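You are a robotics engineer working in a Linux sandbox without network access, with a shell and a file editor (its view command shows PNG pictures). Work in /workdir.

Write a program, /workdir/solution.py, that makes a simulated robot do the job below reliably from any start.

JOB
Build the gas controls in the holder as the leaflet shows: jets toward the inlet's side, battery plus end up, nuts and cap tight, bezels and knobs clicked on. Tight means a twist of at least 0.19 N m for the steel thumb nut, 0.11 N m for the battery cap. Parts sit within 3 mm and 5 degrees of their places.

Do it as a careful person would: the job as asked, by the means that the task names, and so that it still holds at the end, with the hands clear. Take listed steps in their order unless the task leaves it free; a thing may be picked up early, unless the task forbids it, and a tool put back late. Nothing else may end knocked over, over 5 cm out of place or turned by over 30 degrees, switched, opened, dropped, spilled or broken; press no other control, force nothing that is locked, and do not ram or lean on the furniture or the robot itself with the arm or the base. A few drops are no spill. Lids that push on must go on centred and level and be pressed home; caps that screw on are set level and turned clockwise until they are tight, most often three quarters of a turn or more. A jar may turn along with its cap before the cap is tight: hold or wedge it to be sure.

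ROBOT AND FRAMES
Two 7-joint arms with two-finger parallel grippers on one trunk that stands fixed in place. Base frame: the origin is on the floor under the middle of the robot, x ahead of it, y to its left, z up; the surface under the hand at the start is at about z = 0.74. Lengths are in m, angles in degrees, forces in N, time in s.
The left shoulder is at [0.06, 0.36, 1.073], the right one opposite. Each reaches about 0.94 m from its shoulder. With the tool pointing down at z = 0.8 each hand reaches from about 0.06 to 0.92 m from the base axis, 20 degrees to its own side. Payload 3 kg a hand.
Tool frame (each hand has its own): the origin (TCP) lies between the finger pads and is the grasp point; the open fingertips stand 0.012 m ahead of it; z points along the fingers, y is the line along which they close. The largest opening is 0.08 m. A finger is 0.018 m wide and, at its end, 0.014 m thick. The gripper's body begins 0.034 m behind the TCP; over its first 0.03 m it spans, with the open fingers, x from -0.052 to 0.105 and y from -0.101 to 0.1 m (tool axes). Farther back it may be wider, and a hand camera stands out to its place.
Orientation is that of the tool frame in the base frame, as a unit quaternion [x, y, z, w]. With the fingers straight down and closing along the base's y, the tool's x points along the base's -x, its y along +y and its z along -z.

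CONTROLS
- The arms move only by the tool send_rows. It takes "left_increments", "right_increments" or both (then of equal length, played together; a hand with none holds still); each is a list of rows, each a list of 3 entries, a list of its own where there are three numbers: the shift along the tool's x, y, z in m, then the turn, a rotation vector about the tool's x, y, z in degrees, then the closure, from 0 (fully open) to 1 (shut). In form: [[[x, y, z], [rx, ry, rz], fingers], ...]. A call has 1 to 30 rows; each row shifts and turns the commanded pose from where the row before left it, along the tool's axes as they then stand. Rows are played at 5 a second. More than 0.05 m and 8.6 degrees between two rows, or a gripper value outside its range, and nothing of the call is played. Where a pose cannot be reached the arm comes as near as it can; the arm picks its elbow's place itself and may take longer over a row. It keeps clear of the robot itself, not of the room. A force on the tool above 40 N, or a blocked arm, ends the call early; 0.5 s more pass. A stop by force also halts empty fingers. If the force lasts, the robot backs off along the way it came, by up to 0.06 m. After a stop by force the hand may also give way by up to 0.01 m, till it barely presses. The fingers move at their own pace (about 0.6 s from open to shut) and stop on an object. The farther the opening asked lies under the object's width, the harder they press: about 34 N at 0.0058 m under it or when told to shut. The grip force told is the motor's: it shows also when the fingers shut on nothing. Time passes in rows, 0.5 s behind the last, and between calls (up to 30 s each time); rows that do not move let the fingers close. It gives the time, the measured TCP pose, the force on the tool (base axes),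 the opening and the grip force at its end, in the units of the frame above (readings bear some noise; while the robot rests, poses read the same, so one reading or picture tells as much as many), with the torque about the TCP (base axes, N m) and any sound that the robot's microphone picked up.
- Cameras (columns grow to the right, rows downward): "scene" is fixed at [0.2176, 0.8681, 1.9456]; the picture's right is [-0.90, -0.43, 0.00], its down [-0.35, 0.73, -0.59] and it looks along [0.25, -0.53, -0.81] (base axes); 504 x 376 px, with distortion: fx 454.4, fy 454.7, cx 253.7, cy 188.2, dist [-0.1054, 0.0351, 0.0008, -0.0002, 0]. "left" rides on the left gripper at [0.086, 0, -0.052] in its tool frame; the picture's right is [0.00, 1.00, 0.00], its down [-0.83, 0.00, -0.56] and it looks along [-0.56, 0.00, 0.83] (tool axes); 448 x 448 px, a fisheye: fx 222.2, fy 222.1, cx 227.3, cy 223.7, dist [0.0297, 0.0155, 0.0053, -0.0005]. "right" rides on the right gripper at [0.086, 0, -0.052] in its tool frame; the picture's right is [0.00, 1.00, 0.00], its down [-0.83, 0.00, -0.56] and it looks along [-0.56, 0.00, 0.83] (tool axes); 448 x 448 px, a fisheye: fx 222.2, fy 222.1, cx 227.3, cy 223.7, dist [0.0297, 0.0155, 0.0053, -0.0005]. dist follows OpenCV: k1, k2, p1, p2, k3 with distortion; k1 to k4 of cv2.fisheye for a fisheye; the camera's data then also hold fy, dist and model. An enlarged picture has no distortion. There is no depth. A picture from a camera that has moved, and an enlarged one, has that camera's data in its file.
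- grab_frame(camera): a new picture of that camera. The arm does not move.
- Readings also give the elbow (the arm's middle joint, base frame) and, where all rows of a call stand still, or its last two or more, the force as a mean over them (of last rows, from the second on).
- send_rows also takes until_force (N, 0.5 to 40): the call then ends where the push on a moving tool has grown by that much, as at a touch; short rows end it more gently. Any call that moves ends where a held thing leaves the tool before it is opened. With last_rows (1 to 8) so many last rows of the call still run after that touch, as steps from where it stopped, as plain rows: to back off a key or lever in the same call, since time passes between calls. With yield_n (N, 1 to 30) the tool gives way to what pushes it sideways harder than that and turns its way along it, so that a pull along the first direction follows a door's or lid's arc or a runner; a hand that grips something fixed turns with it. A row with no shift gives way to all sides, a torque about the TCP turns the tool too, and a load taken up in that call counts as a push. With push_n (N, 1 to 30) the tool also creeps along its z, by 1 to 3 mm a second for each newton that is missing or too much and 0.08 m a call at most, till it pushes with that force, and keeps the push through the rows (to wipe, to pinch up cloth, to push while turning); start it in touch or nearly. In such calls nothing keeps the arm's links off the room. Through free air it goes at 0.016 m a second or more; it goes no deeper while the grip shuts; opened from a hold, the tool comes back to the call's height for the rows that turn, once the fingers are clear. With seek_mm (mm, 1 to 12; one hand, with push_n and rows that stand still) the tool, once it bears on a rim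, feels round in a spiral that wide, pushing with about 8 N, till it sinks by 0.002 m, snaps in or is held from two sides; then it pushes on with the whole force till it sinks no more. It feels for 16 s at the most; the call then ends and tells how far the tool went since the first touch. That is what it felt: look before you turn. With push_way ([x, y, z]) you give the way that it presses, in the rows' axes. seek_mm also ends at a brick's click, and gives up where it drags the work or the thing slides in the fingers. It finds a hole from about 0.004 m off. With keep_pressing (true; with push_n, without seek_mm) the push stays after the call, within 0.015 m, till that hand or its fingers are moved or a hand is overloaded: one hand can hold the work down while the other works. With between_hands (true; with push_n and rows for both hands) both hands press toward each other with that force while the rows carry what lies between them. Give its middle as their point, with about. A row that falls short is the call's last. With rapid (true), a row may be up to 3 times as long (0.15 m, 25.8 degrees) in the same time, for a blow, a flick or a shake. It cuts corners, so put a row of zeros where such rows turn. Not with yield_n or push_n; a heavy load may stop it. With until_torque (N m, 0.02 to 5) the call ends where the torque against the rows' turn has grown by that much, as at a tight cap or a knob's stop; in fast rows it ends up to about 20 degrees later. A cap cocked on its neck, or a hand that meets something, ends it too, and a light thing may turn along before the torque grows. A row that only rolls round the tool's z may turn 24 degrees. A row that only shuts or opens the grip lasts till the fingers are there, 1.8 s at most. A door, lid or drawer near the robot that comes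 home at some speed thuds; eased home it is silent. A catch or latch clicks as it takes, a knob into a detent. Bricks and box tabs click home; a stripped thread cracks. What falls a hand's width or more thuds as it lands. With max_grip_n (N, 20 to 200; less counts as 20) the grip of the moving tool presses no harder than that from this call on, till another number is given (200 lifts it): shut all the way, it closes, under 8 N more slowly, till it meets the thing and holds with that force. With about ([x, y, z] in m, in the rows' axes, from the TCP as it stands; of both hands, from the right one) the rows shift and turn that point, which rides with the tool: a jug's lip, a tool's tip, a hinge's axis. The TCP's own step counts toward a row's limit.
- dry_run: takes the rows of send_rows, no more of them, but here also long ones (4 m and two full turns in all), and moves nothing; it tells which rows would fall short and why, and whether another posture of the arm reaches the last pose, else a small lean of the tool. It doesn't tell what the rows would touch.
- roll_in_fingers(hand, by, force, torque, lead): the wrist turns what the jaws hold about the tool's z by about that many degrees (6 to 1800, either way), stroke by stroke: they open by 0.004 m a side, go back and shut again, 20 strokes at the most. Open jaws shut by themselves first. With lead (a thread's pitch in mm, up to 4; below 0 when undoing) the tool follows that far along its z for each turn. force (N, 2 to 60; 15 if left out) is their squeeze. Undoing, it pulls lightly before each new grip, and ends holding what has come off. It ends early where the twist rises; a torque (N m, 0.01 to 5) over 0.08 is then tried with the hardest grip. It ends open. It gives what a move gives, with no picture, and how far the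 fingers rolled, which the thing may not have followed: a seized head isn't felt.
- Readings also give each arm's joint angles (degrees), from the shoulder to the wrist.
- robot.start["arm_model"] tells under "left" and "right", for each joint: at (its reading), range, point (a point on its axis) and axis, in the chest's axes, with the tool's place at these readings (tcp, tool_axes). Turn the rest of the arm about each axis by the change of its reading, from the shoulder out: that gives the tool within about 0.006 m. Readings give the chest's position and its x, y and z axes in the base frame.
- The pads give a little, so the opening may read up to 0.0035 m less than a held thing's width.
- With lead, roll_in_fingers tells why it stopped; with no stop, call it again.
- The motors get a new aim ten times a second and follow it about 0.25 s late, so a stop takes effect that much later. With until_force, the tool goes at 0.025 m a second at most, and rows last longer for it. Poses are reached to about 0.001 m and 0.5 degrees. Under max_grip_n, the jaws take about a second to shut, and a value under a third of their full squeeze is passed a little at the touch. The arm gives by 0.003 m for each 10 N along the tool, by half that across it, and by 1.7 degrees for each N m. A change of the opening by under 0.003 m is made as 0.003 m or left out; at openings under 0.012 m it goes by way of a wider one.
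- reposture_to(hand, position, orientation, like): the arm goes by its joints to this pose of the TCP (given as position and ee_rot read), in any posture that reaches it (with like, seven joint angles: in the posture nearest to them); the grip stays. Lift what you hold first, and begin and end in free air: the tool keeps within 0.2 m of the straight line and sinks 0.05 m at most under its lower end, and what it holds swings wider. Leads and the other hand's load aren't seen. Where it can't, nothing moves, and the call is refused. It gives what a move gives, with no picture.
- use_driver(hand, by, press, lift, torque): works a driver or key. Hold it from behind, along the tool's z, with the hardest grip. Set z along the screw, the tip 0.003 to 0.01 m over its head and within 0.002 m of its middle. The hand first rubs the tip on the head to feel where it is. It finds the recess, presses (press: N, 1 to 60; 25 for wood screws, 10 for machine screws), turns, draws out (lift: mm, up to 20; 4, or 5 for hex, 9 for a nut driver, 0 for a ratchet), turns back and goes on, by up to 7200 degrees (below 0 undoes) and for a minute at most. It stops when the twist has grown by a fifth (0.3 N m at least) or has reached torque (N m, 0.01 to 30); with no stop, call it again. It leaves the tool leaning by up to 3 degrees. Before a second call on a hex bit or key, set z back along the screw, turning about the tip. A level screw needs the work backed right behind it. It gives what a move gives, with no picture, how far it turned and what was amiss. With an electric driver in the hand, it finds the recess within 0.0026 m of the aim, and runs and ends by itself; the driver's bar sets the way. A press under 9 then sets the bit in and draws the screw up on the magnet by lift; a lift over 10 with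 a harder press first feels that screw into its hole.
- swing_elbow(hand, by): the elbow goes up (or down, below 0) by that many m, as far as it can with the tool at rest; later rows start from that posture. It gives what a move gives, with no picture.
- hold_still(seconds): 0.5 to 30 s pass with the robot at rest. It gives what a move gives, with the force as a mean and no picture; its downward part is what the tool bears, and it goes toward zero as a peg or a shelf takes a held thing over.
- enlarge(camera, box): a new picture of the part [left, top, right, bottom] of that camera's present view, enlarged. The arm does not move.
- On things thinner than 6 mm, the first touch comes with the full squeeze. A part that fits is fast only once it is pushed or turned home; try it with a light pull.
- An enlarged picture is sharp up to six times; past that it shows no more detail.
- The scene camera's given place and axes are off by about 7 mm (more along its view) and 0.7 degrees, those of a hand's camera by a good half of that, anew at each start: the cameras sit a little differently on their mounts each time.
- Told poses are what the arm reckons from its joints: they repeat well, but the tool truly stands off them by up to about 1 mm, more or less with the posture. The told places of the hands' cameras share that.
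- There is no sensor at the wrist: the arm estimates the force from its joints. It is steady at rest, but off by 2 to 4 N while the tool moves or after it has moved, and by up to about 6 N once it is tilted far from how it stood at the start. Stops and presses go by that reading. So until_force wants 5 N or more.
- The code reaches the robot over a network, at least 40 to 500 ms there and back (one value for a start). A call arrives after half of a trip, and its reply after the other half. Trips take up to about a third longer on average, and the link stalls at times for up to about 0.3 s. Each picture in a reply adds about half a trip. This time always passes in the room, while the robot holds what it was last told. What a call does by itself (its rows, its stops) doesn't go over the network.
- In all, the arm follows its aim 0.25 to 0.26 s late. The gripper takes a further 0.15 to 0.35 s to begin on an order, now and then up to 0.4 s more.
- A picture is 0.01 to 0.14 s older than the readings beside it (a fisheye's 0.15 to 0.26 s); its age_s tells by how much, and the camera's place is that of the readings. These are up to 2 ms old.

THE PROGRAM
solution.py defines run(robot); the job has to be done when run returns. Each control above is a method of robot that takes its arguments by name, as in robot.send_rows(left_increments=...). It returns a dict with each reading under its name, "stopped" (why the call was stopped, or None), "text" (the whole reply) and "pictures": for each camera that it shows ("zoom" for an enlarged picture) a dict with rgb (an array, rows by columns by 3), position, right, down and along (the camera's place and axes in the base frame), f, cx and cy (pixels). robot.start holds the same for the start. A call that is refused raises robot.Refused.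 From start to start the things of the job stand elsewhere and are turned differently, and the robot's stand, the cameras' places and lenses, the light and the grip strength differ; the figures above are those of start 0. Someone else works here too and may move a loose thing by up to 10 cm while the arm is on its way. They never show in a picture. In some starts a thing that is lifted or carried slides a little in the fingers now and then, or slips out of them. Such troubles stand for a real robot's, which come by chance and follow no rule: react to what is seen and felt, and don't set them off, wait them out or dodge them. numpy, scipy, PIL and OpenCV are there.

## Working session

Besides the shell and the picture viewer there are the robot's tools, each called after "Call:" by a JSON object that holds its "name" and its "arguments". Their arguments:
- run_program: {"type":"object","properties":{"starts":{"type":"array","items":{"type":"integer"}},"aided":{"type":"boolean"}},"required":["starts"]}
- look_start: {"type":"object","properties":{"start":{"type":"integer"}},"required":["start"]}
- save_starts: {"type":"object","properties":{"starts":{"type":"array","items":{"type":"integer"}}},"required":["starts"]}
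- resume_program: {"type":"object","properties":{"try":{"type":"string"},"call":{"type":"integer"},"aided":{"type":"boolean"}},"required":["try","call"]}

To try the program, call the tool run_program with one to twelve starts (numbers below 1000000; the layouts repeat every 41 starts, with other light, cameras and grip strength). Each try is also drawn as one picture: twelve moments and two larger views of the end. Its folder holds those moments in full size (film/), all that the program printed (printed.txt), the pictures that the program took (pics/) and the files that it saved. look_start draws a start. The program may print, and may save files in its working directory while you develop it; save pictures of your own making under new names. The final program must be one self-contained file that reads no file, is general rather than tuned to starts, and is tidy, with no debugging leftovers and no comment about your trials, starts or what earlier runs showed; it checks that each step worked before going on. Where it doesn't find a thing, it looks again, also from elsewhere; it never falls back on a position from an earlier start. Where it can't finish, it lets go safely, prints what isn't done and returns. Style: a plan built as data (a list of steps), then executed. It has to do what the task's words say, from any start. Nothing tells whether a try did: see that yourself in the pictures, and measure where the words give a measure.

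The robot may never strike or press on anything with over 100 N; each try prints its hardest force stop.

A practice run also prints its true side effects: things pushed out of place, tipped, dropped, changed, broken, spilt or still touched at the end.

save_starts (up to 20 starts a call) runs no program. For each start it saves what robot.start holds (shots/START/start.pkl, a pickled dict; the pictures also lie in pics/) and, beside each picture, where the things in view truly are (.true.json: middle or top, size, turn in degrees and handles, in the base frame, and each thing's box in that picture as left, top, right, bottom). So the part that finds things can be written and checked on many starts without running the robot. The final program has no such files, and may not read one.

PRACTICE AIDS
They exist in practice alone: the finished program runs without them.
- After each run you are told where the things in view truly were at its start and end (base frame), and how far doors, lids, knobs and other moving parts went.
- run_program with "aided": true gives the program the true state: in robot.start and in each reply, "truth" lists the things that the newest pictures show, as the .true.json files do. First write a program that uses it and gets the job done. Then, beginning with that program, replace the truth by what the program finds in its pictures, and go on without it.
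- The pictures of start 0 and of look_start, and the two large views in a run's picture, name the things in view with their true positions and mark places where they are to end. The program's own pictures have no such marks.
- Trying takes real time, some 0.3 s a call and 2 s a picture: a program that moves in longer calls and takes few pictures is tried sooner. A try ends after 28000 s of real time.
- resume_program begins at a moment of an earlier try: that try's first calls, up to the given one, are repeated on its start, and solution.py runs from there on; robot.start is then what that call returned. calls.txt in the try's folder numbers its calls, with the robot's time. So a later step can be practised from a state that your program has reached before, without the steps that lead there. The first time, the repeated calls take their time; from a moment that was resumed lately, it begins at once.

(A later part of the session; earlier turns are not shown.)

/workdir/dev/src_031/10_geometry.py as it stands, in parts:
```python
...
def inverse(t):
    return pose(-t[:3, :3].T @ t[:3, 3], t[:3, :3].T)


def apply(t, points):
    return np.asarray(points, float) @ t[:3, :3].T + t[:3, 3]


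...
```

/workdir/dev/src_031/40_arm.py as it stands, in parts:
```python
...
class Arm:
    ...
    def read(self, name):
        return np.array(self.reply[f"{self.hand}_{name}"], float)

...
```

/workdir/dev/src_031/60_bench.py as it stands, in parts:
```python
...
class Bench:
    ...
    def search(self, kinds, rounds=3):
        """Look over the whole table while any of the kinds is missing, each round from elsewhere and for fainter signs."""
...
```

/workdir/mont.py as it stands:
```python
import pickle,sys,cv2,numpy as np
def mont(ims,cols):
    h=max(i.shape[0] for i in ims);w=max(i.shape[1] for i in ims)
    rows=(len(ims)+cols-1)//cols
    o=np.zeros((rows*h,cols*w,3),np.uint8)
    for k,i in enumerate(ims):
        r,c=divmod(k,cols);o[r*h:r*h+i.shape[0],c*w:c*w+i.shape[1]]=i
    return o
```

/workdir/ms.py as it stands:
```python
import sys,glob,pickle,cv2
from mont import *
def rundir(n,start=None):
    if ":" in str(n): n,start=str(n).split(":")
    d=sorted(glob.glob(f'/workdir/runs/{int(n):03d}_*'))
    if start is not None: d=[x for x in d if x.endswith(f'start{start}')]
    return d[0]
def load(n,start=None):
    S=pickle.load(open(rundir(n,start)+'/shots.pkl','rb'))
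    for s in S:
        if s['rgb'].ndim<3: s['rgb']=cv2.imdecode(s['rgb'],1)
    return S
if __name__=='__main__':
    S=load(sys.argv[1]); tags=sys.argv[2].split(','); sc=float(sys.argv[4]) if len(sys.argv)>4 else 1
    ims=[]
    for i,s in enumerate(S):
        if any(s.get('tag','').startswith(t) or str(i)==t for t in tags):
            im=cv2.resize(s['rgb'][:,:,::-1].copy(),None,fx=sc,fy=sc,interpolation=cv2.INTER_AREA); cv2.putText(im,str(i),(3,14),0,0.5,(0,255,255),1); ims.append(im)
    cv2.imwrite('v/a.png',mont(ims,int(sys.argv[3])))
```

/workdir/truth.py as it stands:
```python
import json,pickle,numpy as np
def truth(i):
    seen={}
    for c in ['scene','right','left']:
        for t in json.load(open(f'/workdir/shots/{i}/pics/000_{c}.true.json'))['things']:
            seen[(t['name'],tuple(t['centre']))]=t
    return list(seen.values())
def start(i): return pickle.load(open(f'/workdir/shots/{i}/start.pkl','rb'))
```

Call:
{"name": "run_program", "arguments": {"starts": [4,19,23,27,1,5,10,20,29,43,54,56], "aided": true}}

```text
start 4: the program ran to its end; ended at 1400 s after 769 calls; force stops 0; side effects: none; picture: runs/032_start4/film.png
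truly, at the start (base frame, m): gas manifold middle [0.7, 0.182, 0.774], turned -88.0 degrees; control strip middle [0.791, 0.129, 0.762], turned -92.0 degrees; gas valve middle [0.617, 0.606, 0.779], turned -59.0 degrees; gas valve middle [0.595, 0.384, 0.793], turned 124.0 degrees; gas valve middle [0.741, 0.623, 0.779], turned -33.0 degrees; white spacer middle [0.731, 0.483, 0.772], turned -37.0 degrees; white spacer middle [0.821, 0.488, 0.758], turned 115.0 degrees; teal battery middle [0.65, -0.35, 0.765], turned -93.0 degrees; black bezel middle [0.59, -0.349, 0.747], turned -67.0 degrees; small silver knob middle [0.609, -0.085, 0.767], turned 176.0 degrees; black bezel middle [0.773, -0.155, 0.751], turned -47.0 degrees; small silver knob middle [0.588, 0.072, 0.765], turned -93.0 degrees; black bezel middle [0.759, -0.317, 0.756], turned 10.0 degrees; small silver knob middle [0.561, -0.183, 0.767], turned 15.0 degrees; steel thumb nut middle [0.528, 0.484, 0.747], turned 28.0 degrees; steel thumb nut middle [0.682, 0.614, 0.747], turned 176.0 degrees
truly, at the end (base frame, m): gas manifold middle [0.601, 0.138, 0.801], turned -90.0 degrees; control strip middle [0.791, 0.129, 0.762], turned -92.0 degrees; gas valve middle [0.601, 0.243, 0.812], turned -90.0 degrees; gas valve middle [0.601, 0.162, 0.812], turned -90.0 degrees; gas valve middle [0.601, 0.083, 0.812], turned -90.0 degrees; white spacer middle [0.607, 0.05, 0.77], turned -114.0 degrees; white spacer middle [0.589, 0.297, 0.805], turned -159.0 degrees; teal battery middle [0.65, -0.35, 0.765], turned -93.0 degrees; black bezel middle [0.59, -0.349, 0.747], turned -67.0 degrees; small silver knob middle [0.609, -0.085, 0.767], turned 176.0 degrees; black bezel middle [0.773, -0.155, 0.751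], turned -47.0 degrees; small silver knob middle [0.438, 0.115, 0.753], turned -91.0 degrees; black bezel middle [0.759, -0.317, 0.756], turned 10.0 degrees; small silver knob middle [0.561, -0.183, 0.767], turned 15.0 degrees; steel thumb nut middle [0.528, 0.484, 0.747], turned 28.0 degrees; steel thumb nut middle [0.682, 0.614, 0.747], turned 176.0 degrees
FAILED spacer 2
built 5 real 1810

start 19: the program ran to its end; ended at 3207 s after 1377 calls; force stops 0; side effects: cf knob1 on the floor; picture: runs/032_start19/film.png
truly, at the start (base frame, m): gas manifold middle [0.644, -0.076, 0.774], turned -95.0 degrees; control strip middle [0.741, -0.077, 0.762], turned -90.0 degrees; gas valve middle [0.485, 0.237, 0.766], turned -85.0 degrees; gas valve middle [0.467, 0.203, 0.766], turned -130.0 degrees; gas valve middle [0.581, 0.244, 0.793], turned -4.0 degrees; white spacer middle [0.644, 0.432, 0.758], turned 123.0 degrees; white spacer middle [0.619, 0.249, 0.772], turned 30.0 degrees; teal battery middle [0.463, -0.096, 0.765], turned -66.0 degrees; black bezel middle [0.751, -0.449, 0.747], turned 75.0 degrees; small silver knob middle [0.728, -0.365, 0.76], turned 53.0 degrees; black bezel middle [0.607, -0.563, 0.747], turned 43.0 degrees; small silver knob middle [0.606, -0.464, 0.767], turned 122.0 degrees; black bezel middle [0.699, -0.529, 0.751], turned 73.0 degrees; small silver knob middle [0.447, -0.228, 0.753], turned -56.0 degrees; steel thumb nut middle [0.687, 0.397, 0.747], turned 169.0 degrees; steel thumb nut middle [0.731, 0.258, 0.747], turned -66.0 degrees
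truly, at the end (base frame, m): gas manifold middle [0.551, -0.062, 0.801], turned -90.0 degrees; control strip middle [0.538, -0.062, 0.827], turned -90.0 degrees; gas valve middle [0.551, -0.038, 0.812], turned -90.0 degrees; gas valve middle [0.55, -0.118, 0.812], turned -90.0 degrees; gas valve middle [0.551, 0.042, 0.812], turned -90.0 degrees; white spacer middle [0.539, -0.222, 0.805], turned 98.0 degrees; white spacer middle [0.539, 0.097, 0.805], turned -53.0 degrees; teal battery middle [0.538, -0.177, 0.835], turned 15.0 degrees; black bezel middle [0.539, 0.043, 0.828], turned 178.0 degrees; small silver knob middle [0.539, -0.038, 0.85], turned -88.0 degrees; black bezel middle [0.549, -0.15, 0.847], turned 150.0 degrees; small silver knob middle [0.22, 0.226, 0.013], turned -82.0 degrees; black bezel middle [0.538, -0.037, 0.828], turned -106.0 degrees; small silver knob middle [0.539, 0.042, 0.85], turned -91.0 degrees; steel thumb nut middle [0.539, -0.222, 0.833], turned 42.0 degrees; steel thumb nut middle [0.539, 0.098, 0.833], turned 169.0 degrees
FAILED bezel 3
FAILED knob 3
built 15 real 3450 287 valve 3: the left hand did not get there (out of reach); 345 valve 3: the valve has to be taken another way; 418 spacer 2: it slipped out of the left hand; 636 cap: the cap has to be taken another way

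start 23: the program ran to its end; ended at 680 s after 275 calls; force stops 0; side effects: none; picture: runs/032_start23/film.png
truly, at the start (base frame, m): gas manifold middle [0.632, -0.067, 0.774], turned -96.0 degrees; control strip middle [0.719, -0.045, 0.762], turned -91.0 degrees; gas valve middle [0.788, 0.319, 0.752], turned 0.0 degrees; gas valve middle [0.558, 0.36, 0.793], turned -74.0 degrees; gas valve middle [0.544, 0.274, 0.793], turned 69.0 degrees; white spacer middle [0.541, 0.064, 0.77], turned 155.0 degrees; white spacer middle [0.463, 0.299, 0.758], turned 128.0 degrees; teal battery middle [0.389, -0.555, 0.765], turned 127.0 degrees; black bezel middle [0.442, -0.305, 0.747], turned -8.0 degrees; small silver knob middle [0.68, -0.556, 0.753], turned 92.0 degrees; black bezel middle [0.678, -0.377, 0.761], turned -112.0 degrees; small silver knob middle [0.726, -0.285, 0.76], turned 56.0 degrees; black bezel middle [0.769, -0.445, 0.747], turned 157.0 degrees; small silver knob middle [0.541, -0.148, 0.765], turned -123.0 degrees; steel thumb nut middle [0.449, 0.231, 0.747], turned -78.0 degrees; steel thumb nut middle [0.472, -0.071, 0.747], turned -67.0 degrees
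truly, at the end (base frame, m): gas manifold middle [0.626, -0.068, 0.752], turned -92.0 degrees; control strip middle [0.719, -0.045, 0.762], turned -91.0 degrees; gas valve middle [0.788, 0.319, 0.752], turned 0.0 degrees; gas valve middle [0.558, 0.36, 0.793], turned -74.0 degrees; gas valve middle [0.544, 0.274, 0.793], turned 69.0 degrees; white spacer middle [0.359, 0.127, 0.758], turned 135.0 degrees; white spacer middle [0.463, 0.299, 0.758], turned 128.0 degrees; teal battery middle [0.389, -0.555, 0.765], turned 127.0 degrees; black bezel middle [0.442, -0.305, 0.747], turned -8.0 degrees; small silver knob middle [0.68, -0.556, 0.753], turned 92.0 degrees; black bezel middle [0.678, -0.377, 0.761], turned -112.0 degrees; small silver knob middle [0.726, -0.285, 0.76], turned 56.0 degrees; black bezel middle [0.769, -0.445, 0.747], turned 157.0 degrees; small silver knob middle [0.36, -0.146, 0.753], turned -135.0 degrees; steel thumb nut middle [0.449, 0.231, 0.747], turned -78.0 degrees; steel thumb nut middle [0.472, -0.071, 0.747], turned -67.0 degrees
FAILED manifold
built 0 real 835

start 27: the program ran to its end; ended at 580 s after 278 calls; force stops 0; side effects: none; picture: runs/032_start27/film.png
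truly, at the start (base frame, m): gas manifold middle [0.535, 0.16, 0.774], turned 99.0 degrees; control strip middle [0.876, 0.053, 0.762], turned -88.0 degrees; gas valve middle [0.776, 0.247, 0.779], turned 102.0 degrees; gas valve middle [0.813, 0.579, 0.779], turned 35.0 degrees; gas valve middle [0.938, 0.336, 0.779], turned -178.0 degrees; white spacer middle [0.644, 0.231, 0.758], turned -38.0 degrees; white spacer middle [0.805, 0.353, 0.772], turned -110.0 degrees; teal battery middle [0.77, -0.122, 0.765], turned -49.0 degrees; black bezel middle [0.75, -0.368, 0.761], turned 120.0 degrees; small silver knob middle [0.79, -0.05, 0.753], turned 60.0 degrees; black bezel middle [0.64, -0.052, 0.75], turned -32.0 degrees; small silver knob middle [0.926, -0.241, 0.753], turned -150.0 degrees; black bezel middle [0.584, -0.253, 0.747], turned -44.0 degrees; small silver knob middle [0.667, -0.366, 0.767], turned 143.0 degrees; steel thumb nut middle [0.613, 0.499, 0.747], turned -47.0 degrees; steel thumb nut middle [0.742, 0.067, 0.747], turned -178.0 degrees
truly, at the end (base frame, m): gas manifold middle [0.59, 0.181, 0.749], turned 20.0 degrees; control strip middle [0.876, 0.053, 0.762], turned -88.0 degrees; gas valve middle [0.776, 0.247, 0.779], turned 102.0 degrees; gas valve middle [0.813, 0.579, 0.779], turned 35.0 degrees; gas valve middle [0.938, 0.336, 0.779], turned -178.0 degrees; white spacer middle [0.644, 0.231, 0.758], turned -38.0 degrees; white spacer middle [0.805, 0.353, 0.772], turned -110.0 degrees; teal battery middle [0.77, -0.122, 0.765], turned -49.0 degrees; black bezel middle [0.75, -0.368, 0.761], turned 120.0 degrees; small silver knob middle [0.79, -0.05, 0.753], turned 60.0 degrees; black bezel middle [0.48, -0.052, 0.747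], turned -1.0 degrees; small silver knob middle [0.926, -0.241, 0.753], turned -150.0 degrees; black bezel middle [0.584, -0.253, 0.747], turned -44.0 degrees; small silver knob middle [0.667, -0.366, 0.767], turned 143.0 degrees; steel thumb nut middle [0.613, 0.499, 0.747], turned -47.0 degrees; steel thumb nut middle [0.48, -0.146, 0.747], turned 121.0 degrees
FAILED manifold
built 0 real 774

start 1: the program ran to its end; ended at 2629 s after 900 calls; force stops 0; side effects: none; picture: runs/032_start1/film.png
truly, at the start (base frame, m): gas manifold middle [0.803, 0.062, 0.774], turned -91.0 degrees; control strip middle [0.89, 0.069, 0.762], turned -95.0 degrees; gas valve middle [0.885, 0.43, 0.779], turned 42.0 degrees; gas valve middle [0.863, 0.336, 0.779], turned -54.0 degrees; gas valve middle [0.6, 0.254, 0.752], turned 144.0 degrees; white spacer middle [0.625, 0.402, 0.758], turned 126.0 degrees; white spacer middle [0.585, 0.292, 0.758], turned 18.0 degrees; teal battery middle [0.51, -0.323, 0.765], turned 56.0 degrees; black bezel middle [0.596, 0.076, 0.747], turned -109.0 degrees; small silver knob middle [0.674, 0.132, 0.765], turned -85.0 degrees; black bezel middle [0.594, -0.17, 0.747], turned -32.0 degrees; small silver knob middle [0.829, -0.182, 0.767], turned -62.0 degrees; black bezel middle [0.912, -0.277, 0.761], turned -134.0 degrees; small silver knob middle [0.604, -0.245, 0.753], turned 153.0 degrees; steel thumb nut middle [0.747, 0.523, 0.761], turned 135.0 degrees; steel thumb nut middle [0.661, 0.49, 0.761], turned 29.0 degrees
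truly, at the end (base frame, m): gas manifold middle [0.701, 0.088, 0.801], turned -90.0 degrees; control strip middle [0.688, 0.088, 0.827], turned -90.0 degrees; gas valve middle [0.701, 0.112, 0.812], turned -90.0 degrees; gas valve middle [0.701, 0.192, 0.812], turned -90.0 degrees; gas valve middle [0.701, 0.032, 0.812], turned -90.0 degrees; white spacer middle [0.689, 0.248, 0.805], turned -145.0 degrees; white spacer middle [0.689, -0.072, 0.805], turned -57.0 degrees; teal battery middle [0.688, -0.026, 0.835], turned 147.0 degrees; black bezel middle [0.543, 0.294, 0.747], turned -12.0 degrees; small silver knob middle [0.479, 0.124, 0.753], turned -91.0 degrees; black bezel middle [0.689, 0.193, 0.828], turned -52.0 degrees; small silver knob middle [0.829, -0.182, 0.767], turned -62.0 degrees; black bezel middle [0.688, 0.113, 0.828], turned 136.0 degrees; small silver knob middle [0.604, -0.245, 0.753], turned 153.0 degrees; steel thumb nut middle [0.689, -0.072, 0.833], turned 45.0 degrees; steel thumb nut middle [0.689, 0.248, 0.833], turned -105.0 degrees
Traceback (most recent call last):
  File "solution.py", line 1969, in advance
    raise Trouble(f"no way to take a {step.kind.name} was found")
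<run_path>.Trouble: no way to take a bezel was found

During handling of the above exception, another exception occurred:

Traceback (most recent call last):
  File "solution.py", line 2293, in g
    if len(DEV['troubles']) - DEV['base'] >= 8: raise SystemError('too many troubles')
                                                ^^^^^^^^^^^^^^^^^^^^^^^^^^^^^^^^^^^^^^
SystemError: too many troubles
built 13 real 5520 851 bezel 3: no way to take a bezel was found; 858 bezel 3: no way to take a bezel was found; 865 bezel 3: no way to take a bezel was found; 872 bezel 3: no way to take a bezel was found; 879 bezel 3: no way to take a bezel was found; 886 bezel 3: no way to take a bezel was found; 893 bezel 3: no way to take a bezel was found; 900 bezel 3: no way to take a bezel was found

start 5: the program ran to its end; ended at 1820 s after 950 calls; force stops 2, the hardest at 40 N; side effects: none; picture: runs/032_start5/film.png
truly, at the start (base frame, m): gas manifold middle [0.752, -0.002, 0.774], turned -90.0 degrees; control strip middle [0.824, -0.013, 0.762], turned -90.0 degrees; gas valve middle [0.568, 0.115, 0.752], turned 57.0 degrees; gas valve middle [0.675, 0.498, 0.779], turned -3.0 degrees; gas valve middle [0.54, 0.299, 0.779], turned 111.0 degrees; white spacer middle [0.85, 0.206, 0.758], turned -11.0 degrees; white spacer middle [0.575, 0.39, 0.758], turned -138.0 degrees; teal battery middle [0.696, -0.53, 0.765], turned -171.0 degrees; black bezel middle [0.858, -0.268, 0.747], turned -20.0 degrees; small silver knob middle [0.707, -0.474, 0.762], turned -158.0 degrees; black bezel middle [0.563, -0.345, 0.751], turned 55.0 degrees; small silver knob middle [0.715, -0.38, 0.767], turned -96.0 degrees; black bezel middle [0.589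, -0.159, 0.75], turned -136.0 degrees; small silver knob middle [0.575, -0.479, 0.753], turned 26.0 degrees; steel thumb nut middle [0.729, 0.466, 0.747], turned -54.0 degrees; steel thumb nut middle [0.69, 0.148, 0.752], turned 87.0 degrees
truly, at the end (base frame, m): gas manifold middle [0.651, -0.014, 0.801], turned -90.0 degrees; control strip middle [0.824, -0.013, 0.762], turned -90.0 degrees; gas valve middle [0.651, 0.011, 0.812], turned -91.0 degrees; gas valve middle [0.651, -0.069, 0.812], turned -91.0 degrees; gas valve middle [0.651, 0.092, 0.812], turned -90.0 degrees; white spacer middle [0.638, 0.146, 0.805], turned 3.0 degrees; white spacer middle [0.632, 0.167, 0.8], turned 139.0 degrees; teal battery middle [0.696, -0.53, 0.765], turned -171.0 degrees; black bezel middle [0.858, -0.268, 0.747], turned -20.0 degrees; small silver knob middle [0.707, -0.474, 0.762], turned -158.0 degrees; black bezel middle [0.563, -0.345, 0.751], turned 55.0 degrees; small silver knob middle [0.715, -0.38, 0.767], turned -96.0 degrees; black bezel middle [0.589, -0.159, 0.75], turned -136.0 degrees; small silver knob middle [0.575, -0.479, 0.753], turned 26.0 degrees; steel thumb nut middle [0.729, 0.466, 0.747], turned -54.0 degrees; steel thumb nut middle [0.429, 0.028, 0.752], turned -124.0 degrees
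FAILED spacer 2
built 5 real 2189 284 valve 1: the left hand did not get there (stopped in row 30 (left hand): the force on the tool pass; 310 valve 1: the left hand did not get there (stopped in row 29 (left hand): the force on the tool pass; 341 valve 1: the left hand did not get there (out of reach)

start 10: the program ran to its end; ended at 3040 s after 1140 calls; force stops 0; side effects: none; picture: runs/032_start10/film.png
truly, at the start (base frame, m): gas manifold middle [0.691, 0.045, 0.774], turned -86.0 degrees; control strip middle [0.794, 0.019, 0.762], turned -93.0 degrees; gas valve middle [0.628, 0.515, 0.779], turned 171.0 degrees; gas valve middle [0.782, 0.255, 0.779], turned 120.0 degrees; gas valve middle [0.753, 0.515, 0.779], turned -43.0 degrees; white spacer middle [0.588, 0.491, 0.747], turned 167.0 degrees; white spacer middle [0.594, 0.127, 0.77], turned 155.0 degrees; teal battery middle [0.522, -0.361, 0.765], turned 99.0 degrees; black bezel middle [0.83, -0.274, 0.747], turned 96.0 degrees; small silver knob middle [0.585, 0.0, 0.765], turned -99.0 degrees; black bezel middle [0.716, -0.235, 0.761], turned 79.0 degrees; small silver knob middle [0.528, -0.089, 0.753], turned 145.0 degrees; black bezel middle [0.628, -0.181, 0.761], turned -154.0 degrees; small silver knob middle [0.736, -0.475, 0.753], turned 92.0 degrees; steel thumb nut middle [0.822, 0.342, 0.747], turned -49.0 degrees; steel thumb nut middle [0.769, 0.441, 0.747], turned 4.0 degrees
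truly, at the end (base frame, m): gas manifold middle [0.601, 0.036, 0.801], turned -90.0 degrees; control strip middle [0.589, 0.037, 0.827], turned -90.0 degrees; gas valve middle [0.601, 0.062, 0.812], turned -90.0 degrees; gas valve middle [0.601, -0.019, 0.812], turned -90.0 degrees; gas valve middle [0.601, 0.142, 0.812], turned -90.0 degrees; white spacer middle [0.589, -0.123, 0.805], turned 53.0 degrees; white spacer middle [0.589, 0.197, 0.805], turned -162.0 degrees; teal battery middle [0.588, -0.077, 0.835], turned -172.0 degrees; black bezel middle [0.589, 0.062, 0.828], turned 178.0 degrees; small silver knob middle [0.589, -0.019, 0.85], turned -91.0 degrees; black bezel middle [0.589, 0.142, 0.828], turned 158.0 degrees; small silver knob middle [0.589, 0.142, 0.85], turned -91.0 degrees; black bezel middle [0.588, -0.018, 0.828], turned -3.0 degrees; small silver knob middle [0.589, 0.062, 0.85], turned -91.0 degrees; steel thumb nut middle [0.589, -0.124, 0.833], turned -171.0 degrees; steel thumb nut middle [0.589, 0.196, 0.833], turned -6.0 degrees
built 17 real 2893 388 spacer 2: the spacer has to be taken another way; 433 spacer 2: the right hand did not get there (out of reach); 931 knob 2: the knob has to be taken another way

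start 20: the program ran to its end; ended at 3183 s after 1325 calls; force stops 1, the hardest at 40 N; side effects: cf knob2 is still touched; picture: runs/032_start20/film.png
truly, at the start (base frame, m): gas manifold middle [0.734, 0.078, 0.774], turned -94.0 degrees; control strip middle [0.837, 0.089, 0.762], turned -88.0 degrees; gas valve middle [0.765, 0.427, 0.793], turned 139.0 degrees; gas valve middle [0.544, 0.184, 0.779], turned 148.0 degrees; gas valve middle [0.836, 0.551, 0.779], turned -55.0 degrees; white spacer middle [0.73, 0.334, 0.772], turned -43.0 degrees; white spacer middle [0.584, 0.432, 0.758], turned 156.0 degrees; teal battery middle [0.528, -0.097, 0.765], turned -171.0 degrees; black bezel middle [0.723, -0.146, 0.761], turned 114.0 degrees; small silver knob middle [0.883, -0.252, 0.753], turned -42.0 degrees; black bezel middle [0.536, -0.318, 0.747], turned 154.0 degrees; small silver knob middle [0.628, 0.06, 0.765], turned -59.0 degrees; black bezel middle [0.677, -0.392, 0.747], turned -92.0 degrees; small silver knob middle [0.805, -0.201, 0.767], turned -142.0 degrees; steel thumb nut middle [0.829, 0.466, 0.747], turned 126.0 degrees; steel thumb nut middle [0.846, 0.335, 0.747], turned -16.0 degrees
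truly, at the end (base frame, m): gas manifold middle [0.651, 0.086, 0.801], turned -90.0 degrees; control strip middle [0.639, 0.087, 0.827], turned -90.0 degrees; gas valve middle [0.651, 0.031, 0.812], turned -90.0 degrees; gas valve middle [0.652, 0.111, 0.812], turned -90.0 degrees; white spacer middle [0.64, -0.074, 0.805], turned -124.0 degrees; white spacer middle [0.64, 0.246, 0.805], turned 52.0 degrees; teal battery middle [0.639, -0.027, 0.835], turned -128.0 degrees; black bezel middle [0.639, 0.032, 0.828], turned 81.0 degrees; small silver knob middle [0.883, -0.252, 0.753], turned -42.0 degrees; black bezel middle [0.639, 0.192, 0.828], turned -117.0 degrees; small silver knob middle [0.64, 0.191, 0.85], turned -91.0 degrees; black bezel middle [0.639, 0.112, 0.828], turned 73.0 degrees; small silver knob middle [0.635, 0.11, 0.864], turned -89.0 degrees; steel thumb nut middle [0.639, -0.074, 0.833], turned -165.0 degrees; steel thumb nut middle [0.639, 0.246, 0.833], turned -130.0 degrees; battery cap middle [0.638, -0.027, 0.855], turned -92.0 degrees
Traceback (most recent call last):
  File "solution.py", line 1060, in home_in
    raise Blocked(f"the {self.hand} hand met something")
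<run_path>.Blocked: the left hand met something

During handling of the above exception, another exception occurred:

Traceback (most recent call last):
  File "solution.py", line 2293, in g
    if len(DEV['troubles']) - DEV['base'] >= 8: raise SystemError('too many troubles')
                                                ^^^^^^^^^^^^^^^^^^^^^^^^^^^^^^^^^^^^^^
SystemError: too many troubles
built 15 real 3295 155 manifold: it slipped out of the right hand; 192 manifold: the manifold has to be taken another way; 508 strip: it slipped out of the right hand; 553 strip: it slipped out of the right hand; 667 nut 1: it slipped out of the left hand; 734 nut 2: no way to take a nut was found; 1071 knob 2: it does not go in; 1111 knob 2: the left hand did not get there (stopped in row 8 (left hand): the force on the tool passe; 1141 knob 2: the knob is not in the fingers as it was; 1196 knob 2: it does not go in; 1241 knob 2: it does not go in; 1285 knob 2: it does not go in; 1325 knob 2: the left hand met something

start 29: the program ran to its end; ended at 2095 s after 982 calls; force stops 0; side effects: none; picture: runs/032_start29/film.png
truly, at the start (base frame, m): gas manifold middle [0.683, -0.018, 0.774], turned -85.0 degrees; control strip middle [0.791, -0.004, 0.762], turned -85.0 degrees; gas valve middle [0.798, 0.37, 0.771], turned -67.0 degrees; gas valve middle [0.546, 0.311, 0.779], turned -40.0 degrees; gas valve middle [0.5, -0.047, 0.779], turned -7.0 degrees; white spacer middle [0.599, 0.1, 0.759], turned 9.0 degrees; white spacer middle [0.716, 0.194, 0.758], turned -116.0 degrees; teal battery middle [0.498, -0.127, 0.765], turned -51.0 degrees; black bezel middle [0.736, -0.49, 0.747], turned 139.0 degrees; small silver knob middle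 [0.64, -0.502, 0.753], turned -56.0 degrees; black bezel middle [0.773, -0.281, 0.751], turned 166.0 degrees; small silver knob middle [0.812, -0.369, 0.753], turned -146.0 degrees; black bezel middle [0.505, -0.431, 0.747], turned -163.0 degrees; small silver knob middle [0.67, -0.343, 0.767], turned 140.0 degrees; steel thumb nut middle [0.603, 0.392, 0.761], turned -145.0 degrees; steel thumb nut middle [0.669, 0.445, 0.747], turned -144.0 degrees
truly, at the end (base frame, m): gas manifold middle [0.601, -0.013, 0.801], turned -90.0 degrees; control strip middle [0.59, -0.014, 0.827], turned -90.0 degrees; gas valve middle [0.601, 0.011, 0.812], turned -90.0 degrees; gas valve middle [0.601, 0.091, 0.812], turned -90.0 degrees; gas valve middle [0.601, -0.069, 0.812], turned -90.0 degrees; white spacer middle [0.589, -0.174, 0.805], turned -39.0 degrees; white spacer middle [0.589, 0.147, 0.805], turned -129.0 degrees; teal battery middle [0.453, -0.138, 0.747], turned -72.0 degrees; black bezel middle [0.736, -0.49, 0.747], turned 139.0 degrees; small silver knob middle [0.64, -0.502, 0.753], turned -56.0 degrees; black bezel middle [0.773, -0.281, 0.751], turned 166.0 degrees; small silver knob middle [0.812, -0.369, 0.753], turned -146.0 degrees; black bezel middle [0.505, -0.431, 0.747], turned -163.0 degrees; small silver knob middle [0.67, -0.343, 0.767], turned 140.0 degrees; steel thumb nut middle [0.589, 0.147, 0.833], turned 99.0 degrees; steel thumb nut middle [0.61, -0.083, 0.833], turned -101.0 degrees
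FAILED nut 2
built 8 real 2431 397 valve 3: the valve is not where it was; 413 valve 3: no clear way for the left hand

start 43: the program ran to its end; ended at 2502 s after 1057 calls; force stops 0; side effects: none; picture: runs/032_start43/film.png
truly, at the start (base frame, m): gas manifold middle [0.644, 0.054, 0.774], turned -92.0 degrees; control strip middle [0.753, 0.019, 0.762], turned -91.0 degrees; gas valve middle [0.737, 0.381, 0.779], turned -87.0 degrees; gas valve middle [0.465, 0.264, 0.779], turned -176.0 degrees; gas valve middle [0.484, 0.386, 0.779], turned -70.0 degrees; white spacer middle [0.656, 0.256, 0.758], turned -163.0 degrees; white spacer middle [0.607, 0.538, 0.758], turned 88.0 degrees; teal battery middle [0.586, -0.069, 0.765], turned -3.0 degrees; black bezel middle [0.559, -0.307, 0.761], turned 118.0 degrees; small silver knob middle [0.576, -0.461, 0.753], turned -143.0 degrees; black bezel middle [0.441, -0.051, 0.747], turned -81.0 degrees; small silver knob middle [0.505, -0.459, 0.753], turned 63.0 degrees; black bezel middle [0.705, -0.425, 0.755], turned 55.0 degrees; small silver knob middle [0.456, -0.313, 0.753], turned 133.0 degrees; steel thumb nut middle [0.746, 0.3, 0.747], turned 62.0 degrees; steel thumb nut middle [0.51, 0.464, 0.761], turned -4.0 degrees
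truly, at the end (base frame, m): gas manifold middle [0.551, 0.037, 0.801], turned -90.0 degrees; control strip middle [0.539, 0.038, 0.827], turned -90.0 degrees; gas valve middle [0.551, 0.142, 0.812], turned -90.0 degrees; gas valve middle [0.551, -0.017, 0.812], turned -90.0 degrees; gas valve middle [0.551, 0.062, 0.812], turned -90.0 degrees; white spacer middle [0.539, 0.198, 0.805], turned 125.0 degrees; white spacer middle [0.539, -0.123, 0.805], turned 1.0 degrees; teal battery middle [0.36, 0.137, 0.765], turned 26.0 degrees; black bezel middle [0.559, -0.307, 0.761], turned 118.0 degrees; small silver knob middle [0.576, -0.461, 0.753], turned -143.0 degrees; black bezel middle [0.441, -0.051, 0.747], turned -81.0 degrees; small silver knob middle [0.505, -0.459, 0.753], turned 63.0 degrees; black bezel middle [0.705, -0.425, 0.755], turned 55.0 degrees; small silver knob middle [0.456, -0.313, 0.753], turned 133.0 degrees; steel thumb nut middle [0.517, -0.127, 0.833], turned -96.0 degrees; steel thumb nut middle [0.539, 0.197, 0.833], turned 62.0 degrees
FAILED nut 2
built 8 real 2722 322 spacer 2: the spacer has to be taken another way; 523 nut 1: the nut has to be taken another way; 531 nut 1: the nut has to be taken another way; 547 nut 1: the nut is not in the fingers as it was; 648 nut 1: it does not go in

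start 54: the program ran to its end; ended at 1198 s after 566 calls; force stops 0; side effects: none; picture: runs/032_start54/film.png
truly, at the start (base frame, m): gas manifold middle [0.623, 0.07, 0.774], turned -93.0 degrees; control strip middle [0.735, 0.035, 0.762], turned -92.0 degrees; gas valve middle [0.444, 0.17, 0.752], turned 37.0 degrees; gas valve middle [0.73, 0.441, 0.779], turned -103.0 degrees; gas valve middle [0.659, 0.439, 0.793], turned -36.0 degrees; white spacer middle [0.687, 0.494, 0.758], turned 47.0 degrees; white spacer middle [0.545, 0.256, 0.758], turned -160.0 degrees; teal battery middle [0.49, -0.157, 0.765], turned -37.0 degrees; black bezel middle [0.59, -0.381, 0.761], turned 10.0 degrees; small silver knob middle [0.724, -0.22, 0.761], turned 101.0 degrees; black bezel middle [0.535, -0.454, 0.747], turned -90.0 degrees; small silver knob middle [0.754, -0.278, 0.753], turned -168.0 degrees; black bezel middle [0.621, -0.453, 0.747], turned -89.0 degrees; small silver knob middle [0.488, -0.035, 0.76], turned -61.0 degrees; steel thumb nut middle [0.535, 0.083, 0.759], turned -19.0 degrees; steel thumb nut middle [0.454, 0.32, 0.747], turned 122.0 degrees
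truly, at the end (base frame, m): gas manifold middle [0.551, 0.036, 0.801], turned -90.0 degrees; control strip middle [0.54, 0.037, 0.827], turned -90.0 degrees; gas valve middle [0.551, -0.018, 0.812], turned -90.0 degrees; gas valve middle [0.551, 0.142, 0.812], turned -90.0 degrees; gas valve middle [0.551, 0.062, 0.812], turned -90.0 degrees; white spacer middle [0.539, 0.196, 0.805], turned -119.0 degrees; white spacer middle [0.54, -0.123, 0.805], turned -118.0 degrees; teal battery middle [0.49, -0.157, 0.765], turned -37.0 degrees; black bezel middle [0.59, -0.381, 0.761], turned 10.0 degrees; small silver knob middle [0.724, -0.22, 0.761], turned 101.0 degrees; black bezel middle [0.535, -0.454, 0.747], turned -90.0 degrees; small silver knob middle [0.754, -0.278, 0.753], turned -168.0 degrees; black bezel middle [0.621, -0.453, 0.747], turned -89.0 degrees; small silver knob middle [0.359, 0.045, 0.753], turned -114.0 degrees; steel thumb nut middle [0.358, -0.134, 0.747], turned -48.0 degrees; steel thumb nut middle [0.539, 0.196, 0.839], turned 154.0 degrees
Traceback (most recent call last):
  File "solution.py", line 1993, in aim_at
    raise Trouble(f"its place on the {base.kind.name} is not seen")
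<run_path>.Trouble: its place on the manifold is not seen

During handling of the above exception, another exception occurred:

Traceback (most recent call last):
  File "solution.py", line 2293, in g
    if len(DEV['troubles']) - DEV['base'] >= 8: raise SystemError('too many troubles')
                                                ^^^^^^^^^^^^^^^^^^^^^^^^^^^^^^^^^^^^^^
SystemError: too many troubles
built 7 real 1333 506 nut 1: its place on the manifold is not seen; 516 nut 1: its place on the manifold is not seen; 525 nut 1: its place on the manifold is not seen; 537 nut 1: its place on the manifold is not seen; 546 nut 1: its place on the manifold is not seen; 556 nut 1: its place on the manifold is not seen; 566 nut 1: its place on the manifold is not seen

start 56: the program ran to its end; ended at 495 s after 234 calls; force stops 0; side effects: none; picture: runs/032_start56/film.png
truly, at the start (base frame, m): gas manifold middle [0.422, 0.069, 0.774], turned 103.0 degrees; control strip middle [0.778, 0.04, 0.762], turned -87.0 degrees; gas valve middle [0.671, 0.124, 0.779], turned 137.0 degrees; gas valve middle [0.599, 0.532, 0.779], turned -92.0 degrees; gas valve middle [0.671, 0.035, 0.779], turned -122.0 degrees; white spacer middle [0.717, 0.489, 0.758], turned 28.0 degrees; white spacer middle [0.716, 0.537, 0.758], turned -19.0 degrees; teal battery middle [0.431, -0.248, 0.765], turned 61.0 degrees; black bezel middle [0.501, -0.173, 0.747], turned -62.0 degrees; small silver knob middle [0.846, -0.264, 0.753], turned 13.0 degrees; black bezel middle [0.536, -0.461, 0.747], turned 56.0 degrees; small silver knob middle [0.595, -0.391, 0.767], turned -12.0 degrees; black bezel middle [0.765, -0.185, 0.756], turned -31.0 degrees; small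 silver knob middle [0.678, -0.431, 0.76], turned 57.0 degrees; steel thumb nut middle [0.779, 0.516, 0.747], turned -159.0 degrees; steel thumb nut middle [0.782, 0.438, 0.747], turned 174.0 degrees
truly, at the end (base frame, m): gas manifold middle [0.458, 0.078, 0.777], turned 66.0 degrees; control strip middle [0.778, 0.04, 0.762], turned -87.0 degrees; gas valve middle [0.671, 0.124, 0.779], turned 137.0 degrees; gas valve middle [0.599, 0.532, 0.779], turned -92.0 degrees; gas valve middle [0.671, 0.035, 0.779], turned -122.0 degrees; white spacer middle [0.717, 0.489, 0.758], turned 28.0 degrees; white spacer middle [0.716, 0.537, 0.758], turned -19.0 degrees; teal battery middle [0.431, -0.248, 0.765], turned 61.0 degrees; black bezel middle [0.501, -0.173, 0.747], turned -62.0 degrees; small silver knob middle [0.846, -0.264, 0.753], turned 13.0 degrees; black bezel middle [0.536, -0.461, 0.747], turned 56.0 degrees; small silver knob middle [0.595, -0.391, 0.767], turned -12.0 degrees; black bezel middle [0.765, -0.185, 0.756], turned -31.0 degrees; small silver knob middle [0.678, -0.431, 0.76], turned 57.0 degrees; steel thumb nut middle [0.779, 0.516, 0.747], turned -159.0 degrees; steel thumb nut middle [0.782, 0.438, 0.747], turned 174.0 degrees
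FAILED manifold
built 0 real 693
```

```bash
cd /workdir && cat > dev/drops.py <<'E'
from dv import *
import re
pat=sys.argv[1]
for f in sorted(glob.glob(f'runs/{pat}_*/full.txt')):
    run=f.split('/')[1]; L=open(f).read().split('\n'); log=pickle.load(open(f'runs/{run}/log.pkl','rb')); st=pickle.load(open(f'runs/{run}/states.pkl','rb')); H=st[min(st)]['things'][0][1]
    out=[]
    for i,l in enumerate(L):
        if ' DROP ' in l:
            n=int(l.split()[0]); kind=l.split()[2]
            nxt=[x for x in L[i:] if x.startswith('==') and x.split()[3]==kind][:1]
            m=re.search(r'from \[(.*?)\] tilt (\d+)',nxt[0]) if nxt else None
            hand=np.array(re.search(r'\[(.*)\]',l)[1].split(),float).astype(int)
            out.append(f"{kind}@{n} {hand} -> "+(f"{(apply(inverse(H),np.array(m[1].split(),float))*1000).round().astype(int)} t{m[2]} +{int(nxt[0].split()[1])-n}" if m else 'NONE'))
    print(run[4:], '; '.join(out))
E
./py dev/drops.py 032 | sed 's/\[ */[/g; s/  */ /g'
```

```text
start1 strip@438 [125 78 176] -> [26 183 23] t0 +27; nut@518 [-161 0 137] -> [-405 -28 24] t0 +12; bezel@666 [-106 0 141] -> [258 -95 7] t0 +35
start10 knob@182 [-10 -210 50] -> [126 -61 14] t0 +7; valve@318 [-18 53 159] -> [-47 88 40] t0 +6; spacer@402 [358 -204 45] -> [361 -210 8] t89 +13; strip@487 [117 32 175] -> [14 124 22] t0 +22; nut@562 [-161 -1 138] -> [-320 20 23] t0 +10; cap@680 [236 -1 137] -> [302 -2 28] t0 +6; bezel@825 [56 -1 140] -> [18 -115 7] t0 +12; knob@886 [-104 0 154] -> [169 -151 14] t0 +11; knob@971 [108 -211 54] -> [512 147 14] t180 +9; knob@1096 [119 -209 118] -> [118 -208 14] t0 +8
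start19 valve@270 [56 1 133] -> [24 -148 26] t90 +13; nut@565 [-227 93 158] -> [-323 115 21] t0 +8; battery@620 [115 1 183] -> NONE; bezel@730 [42 8 160] -> [466 160 11] t19 +50; knob@1068 [-24 0 159] -> [302 190 21] t24 +10; knob@1132 [-279 -182 162] -> NONE
start20 valve@297 [-207 86 197] -> [-247 81 45] t41 +14; strip@467 [113 102 177] -> [-1 195 22] t0 +23; nut@693 [-159 2 139] -> [-248 205 8] t0 +5; bezel@892 [126 50 158] -> [479 37 9] t0 +6; knob@997 [38 62 143] -> [50 -150 14] t0 +7; knob@1098 [34 36 139] -> [119 88 14] t0 +7
start23 manifold@192 [1 0 85] -> NONE
start27 manifold@185 [-36 -69 122] -> NONE
start29 valve@223 [27 -66 157] -> [-12 -51 15] t85 +10; valve@343 [57 -2 130] -> [64 -91 12] t91 +14; strip@547 [114 1 175] -> [-2 72 22] t0 +27; nut@662 [160 1 137] -> NONE
start4 valve@232 [-101 23 199] -> [-248 8 54] t0 +19; valve@334 [55 -1 157] -> [132 -70 39] t0 +10; spacer@417 [159 -2 145] -> NONE
start43 spacer@280 [-283 26 142] -> [-219 118 19] t0 +10; strip@422 [123 105 176] -> [19 212 22] t0 +23; nut@505 [-161 2 136] -> [-167 14 89] t9 +5; nut@761 [160 1 138] -> NONE
start5 valve@196 [-104 -1 131] -> [-311 -98 39] t0 +72; valve@396 [99 -218 131] -> [-36 -117 12] t90 +35; spacer@556 [-160 0 144] -> [-218 212 18] t0 +62
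start54 nut@491 [-159 -1 140] -> [-161 -3 100] t0 +6
start56 manifold@146 [-24 -109 121] -> NONE
```

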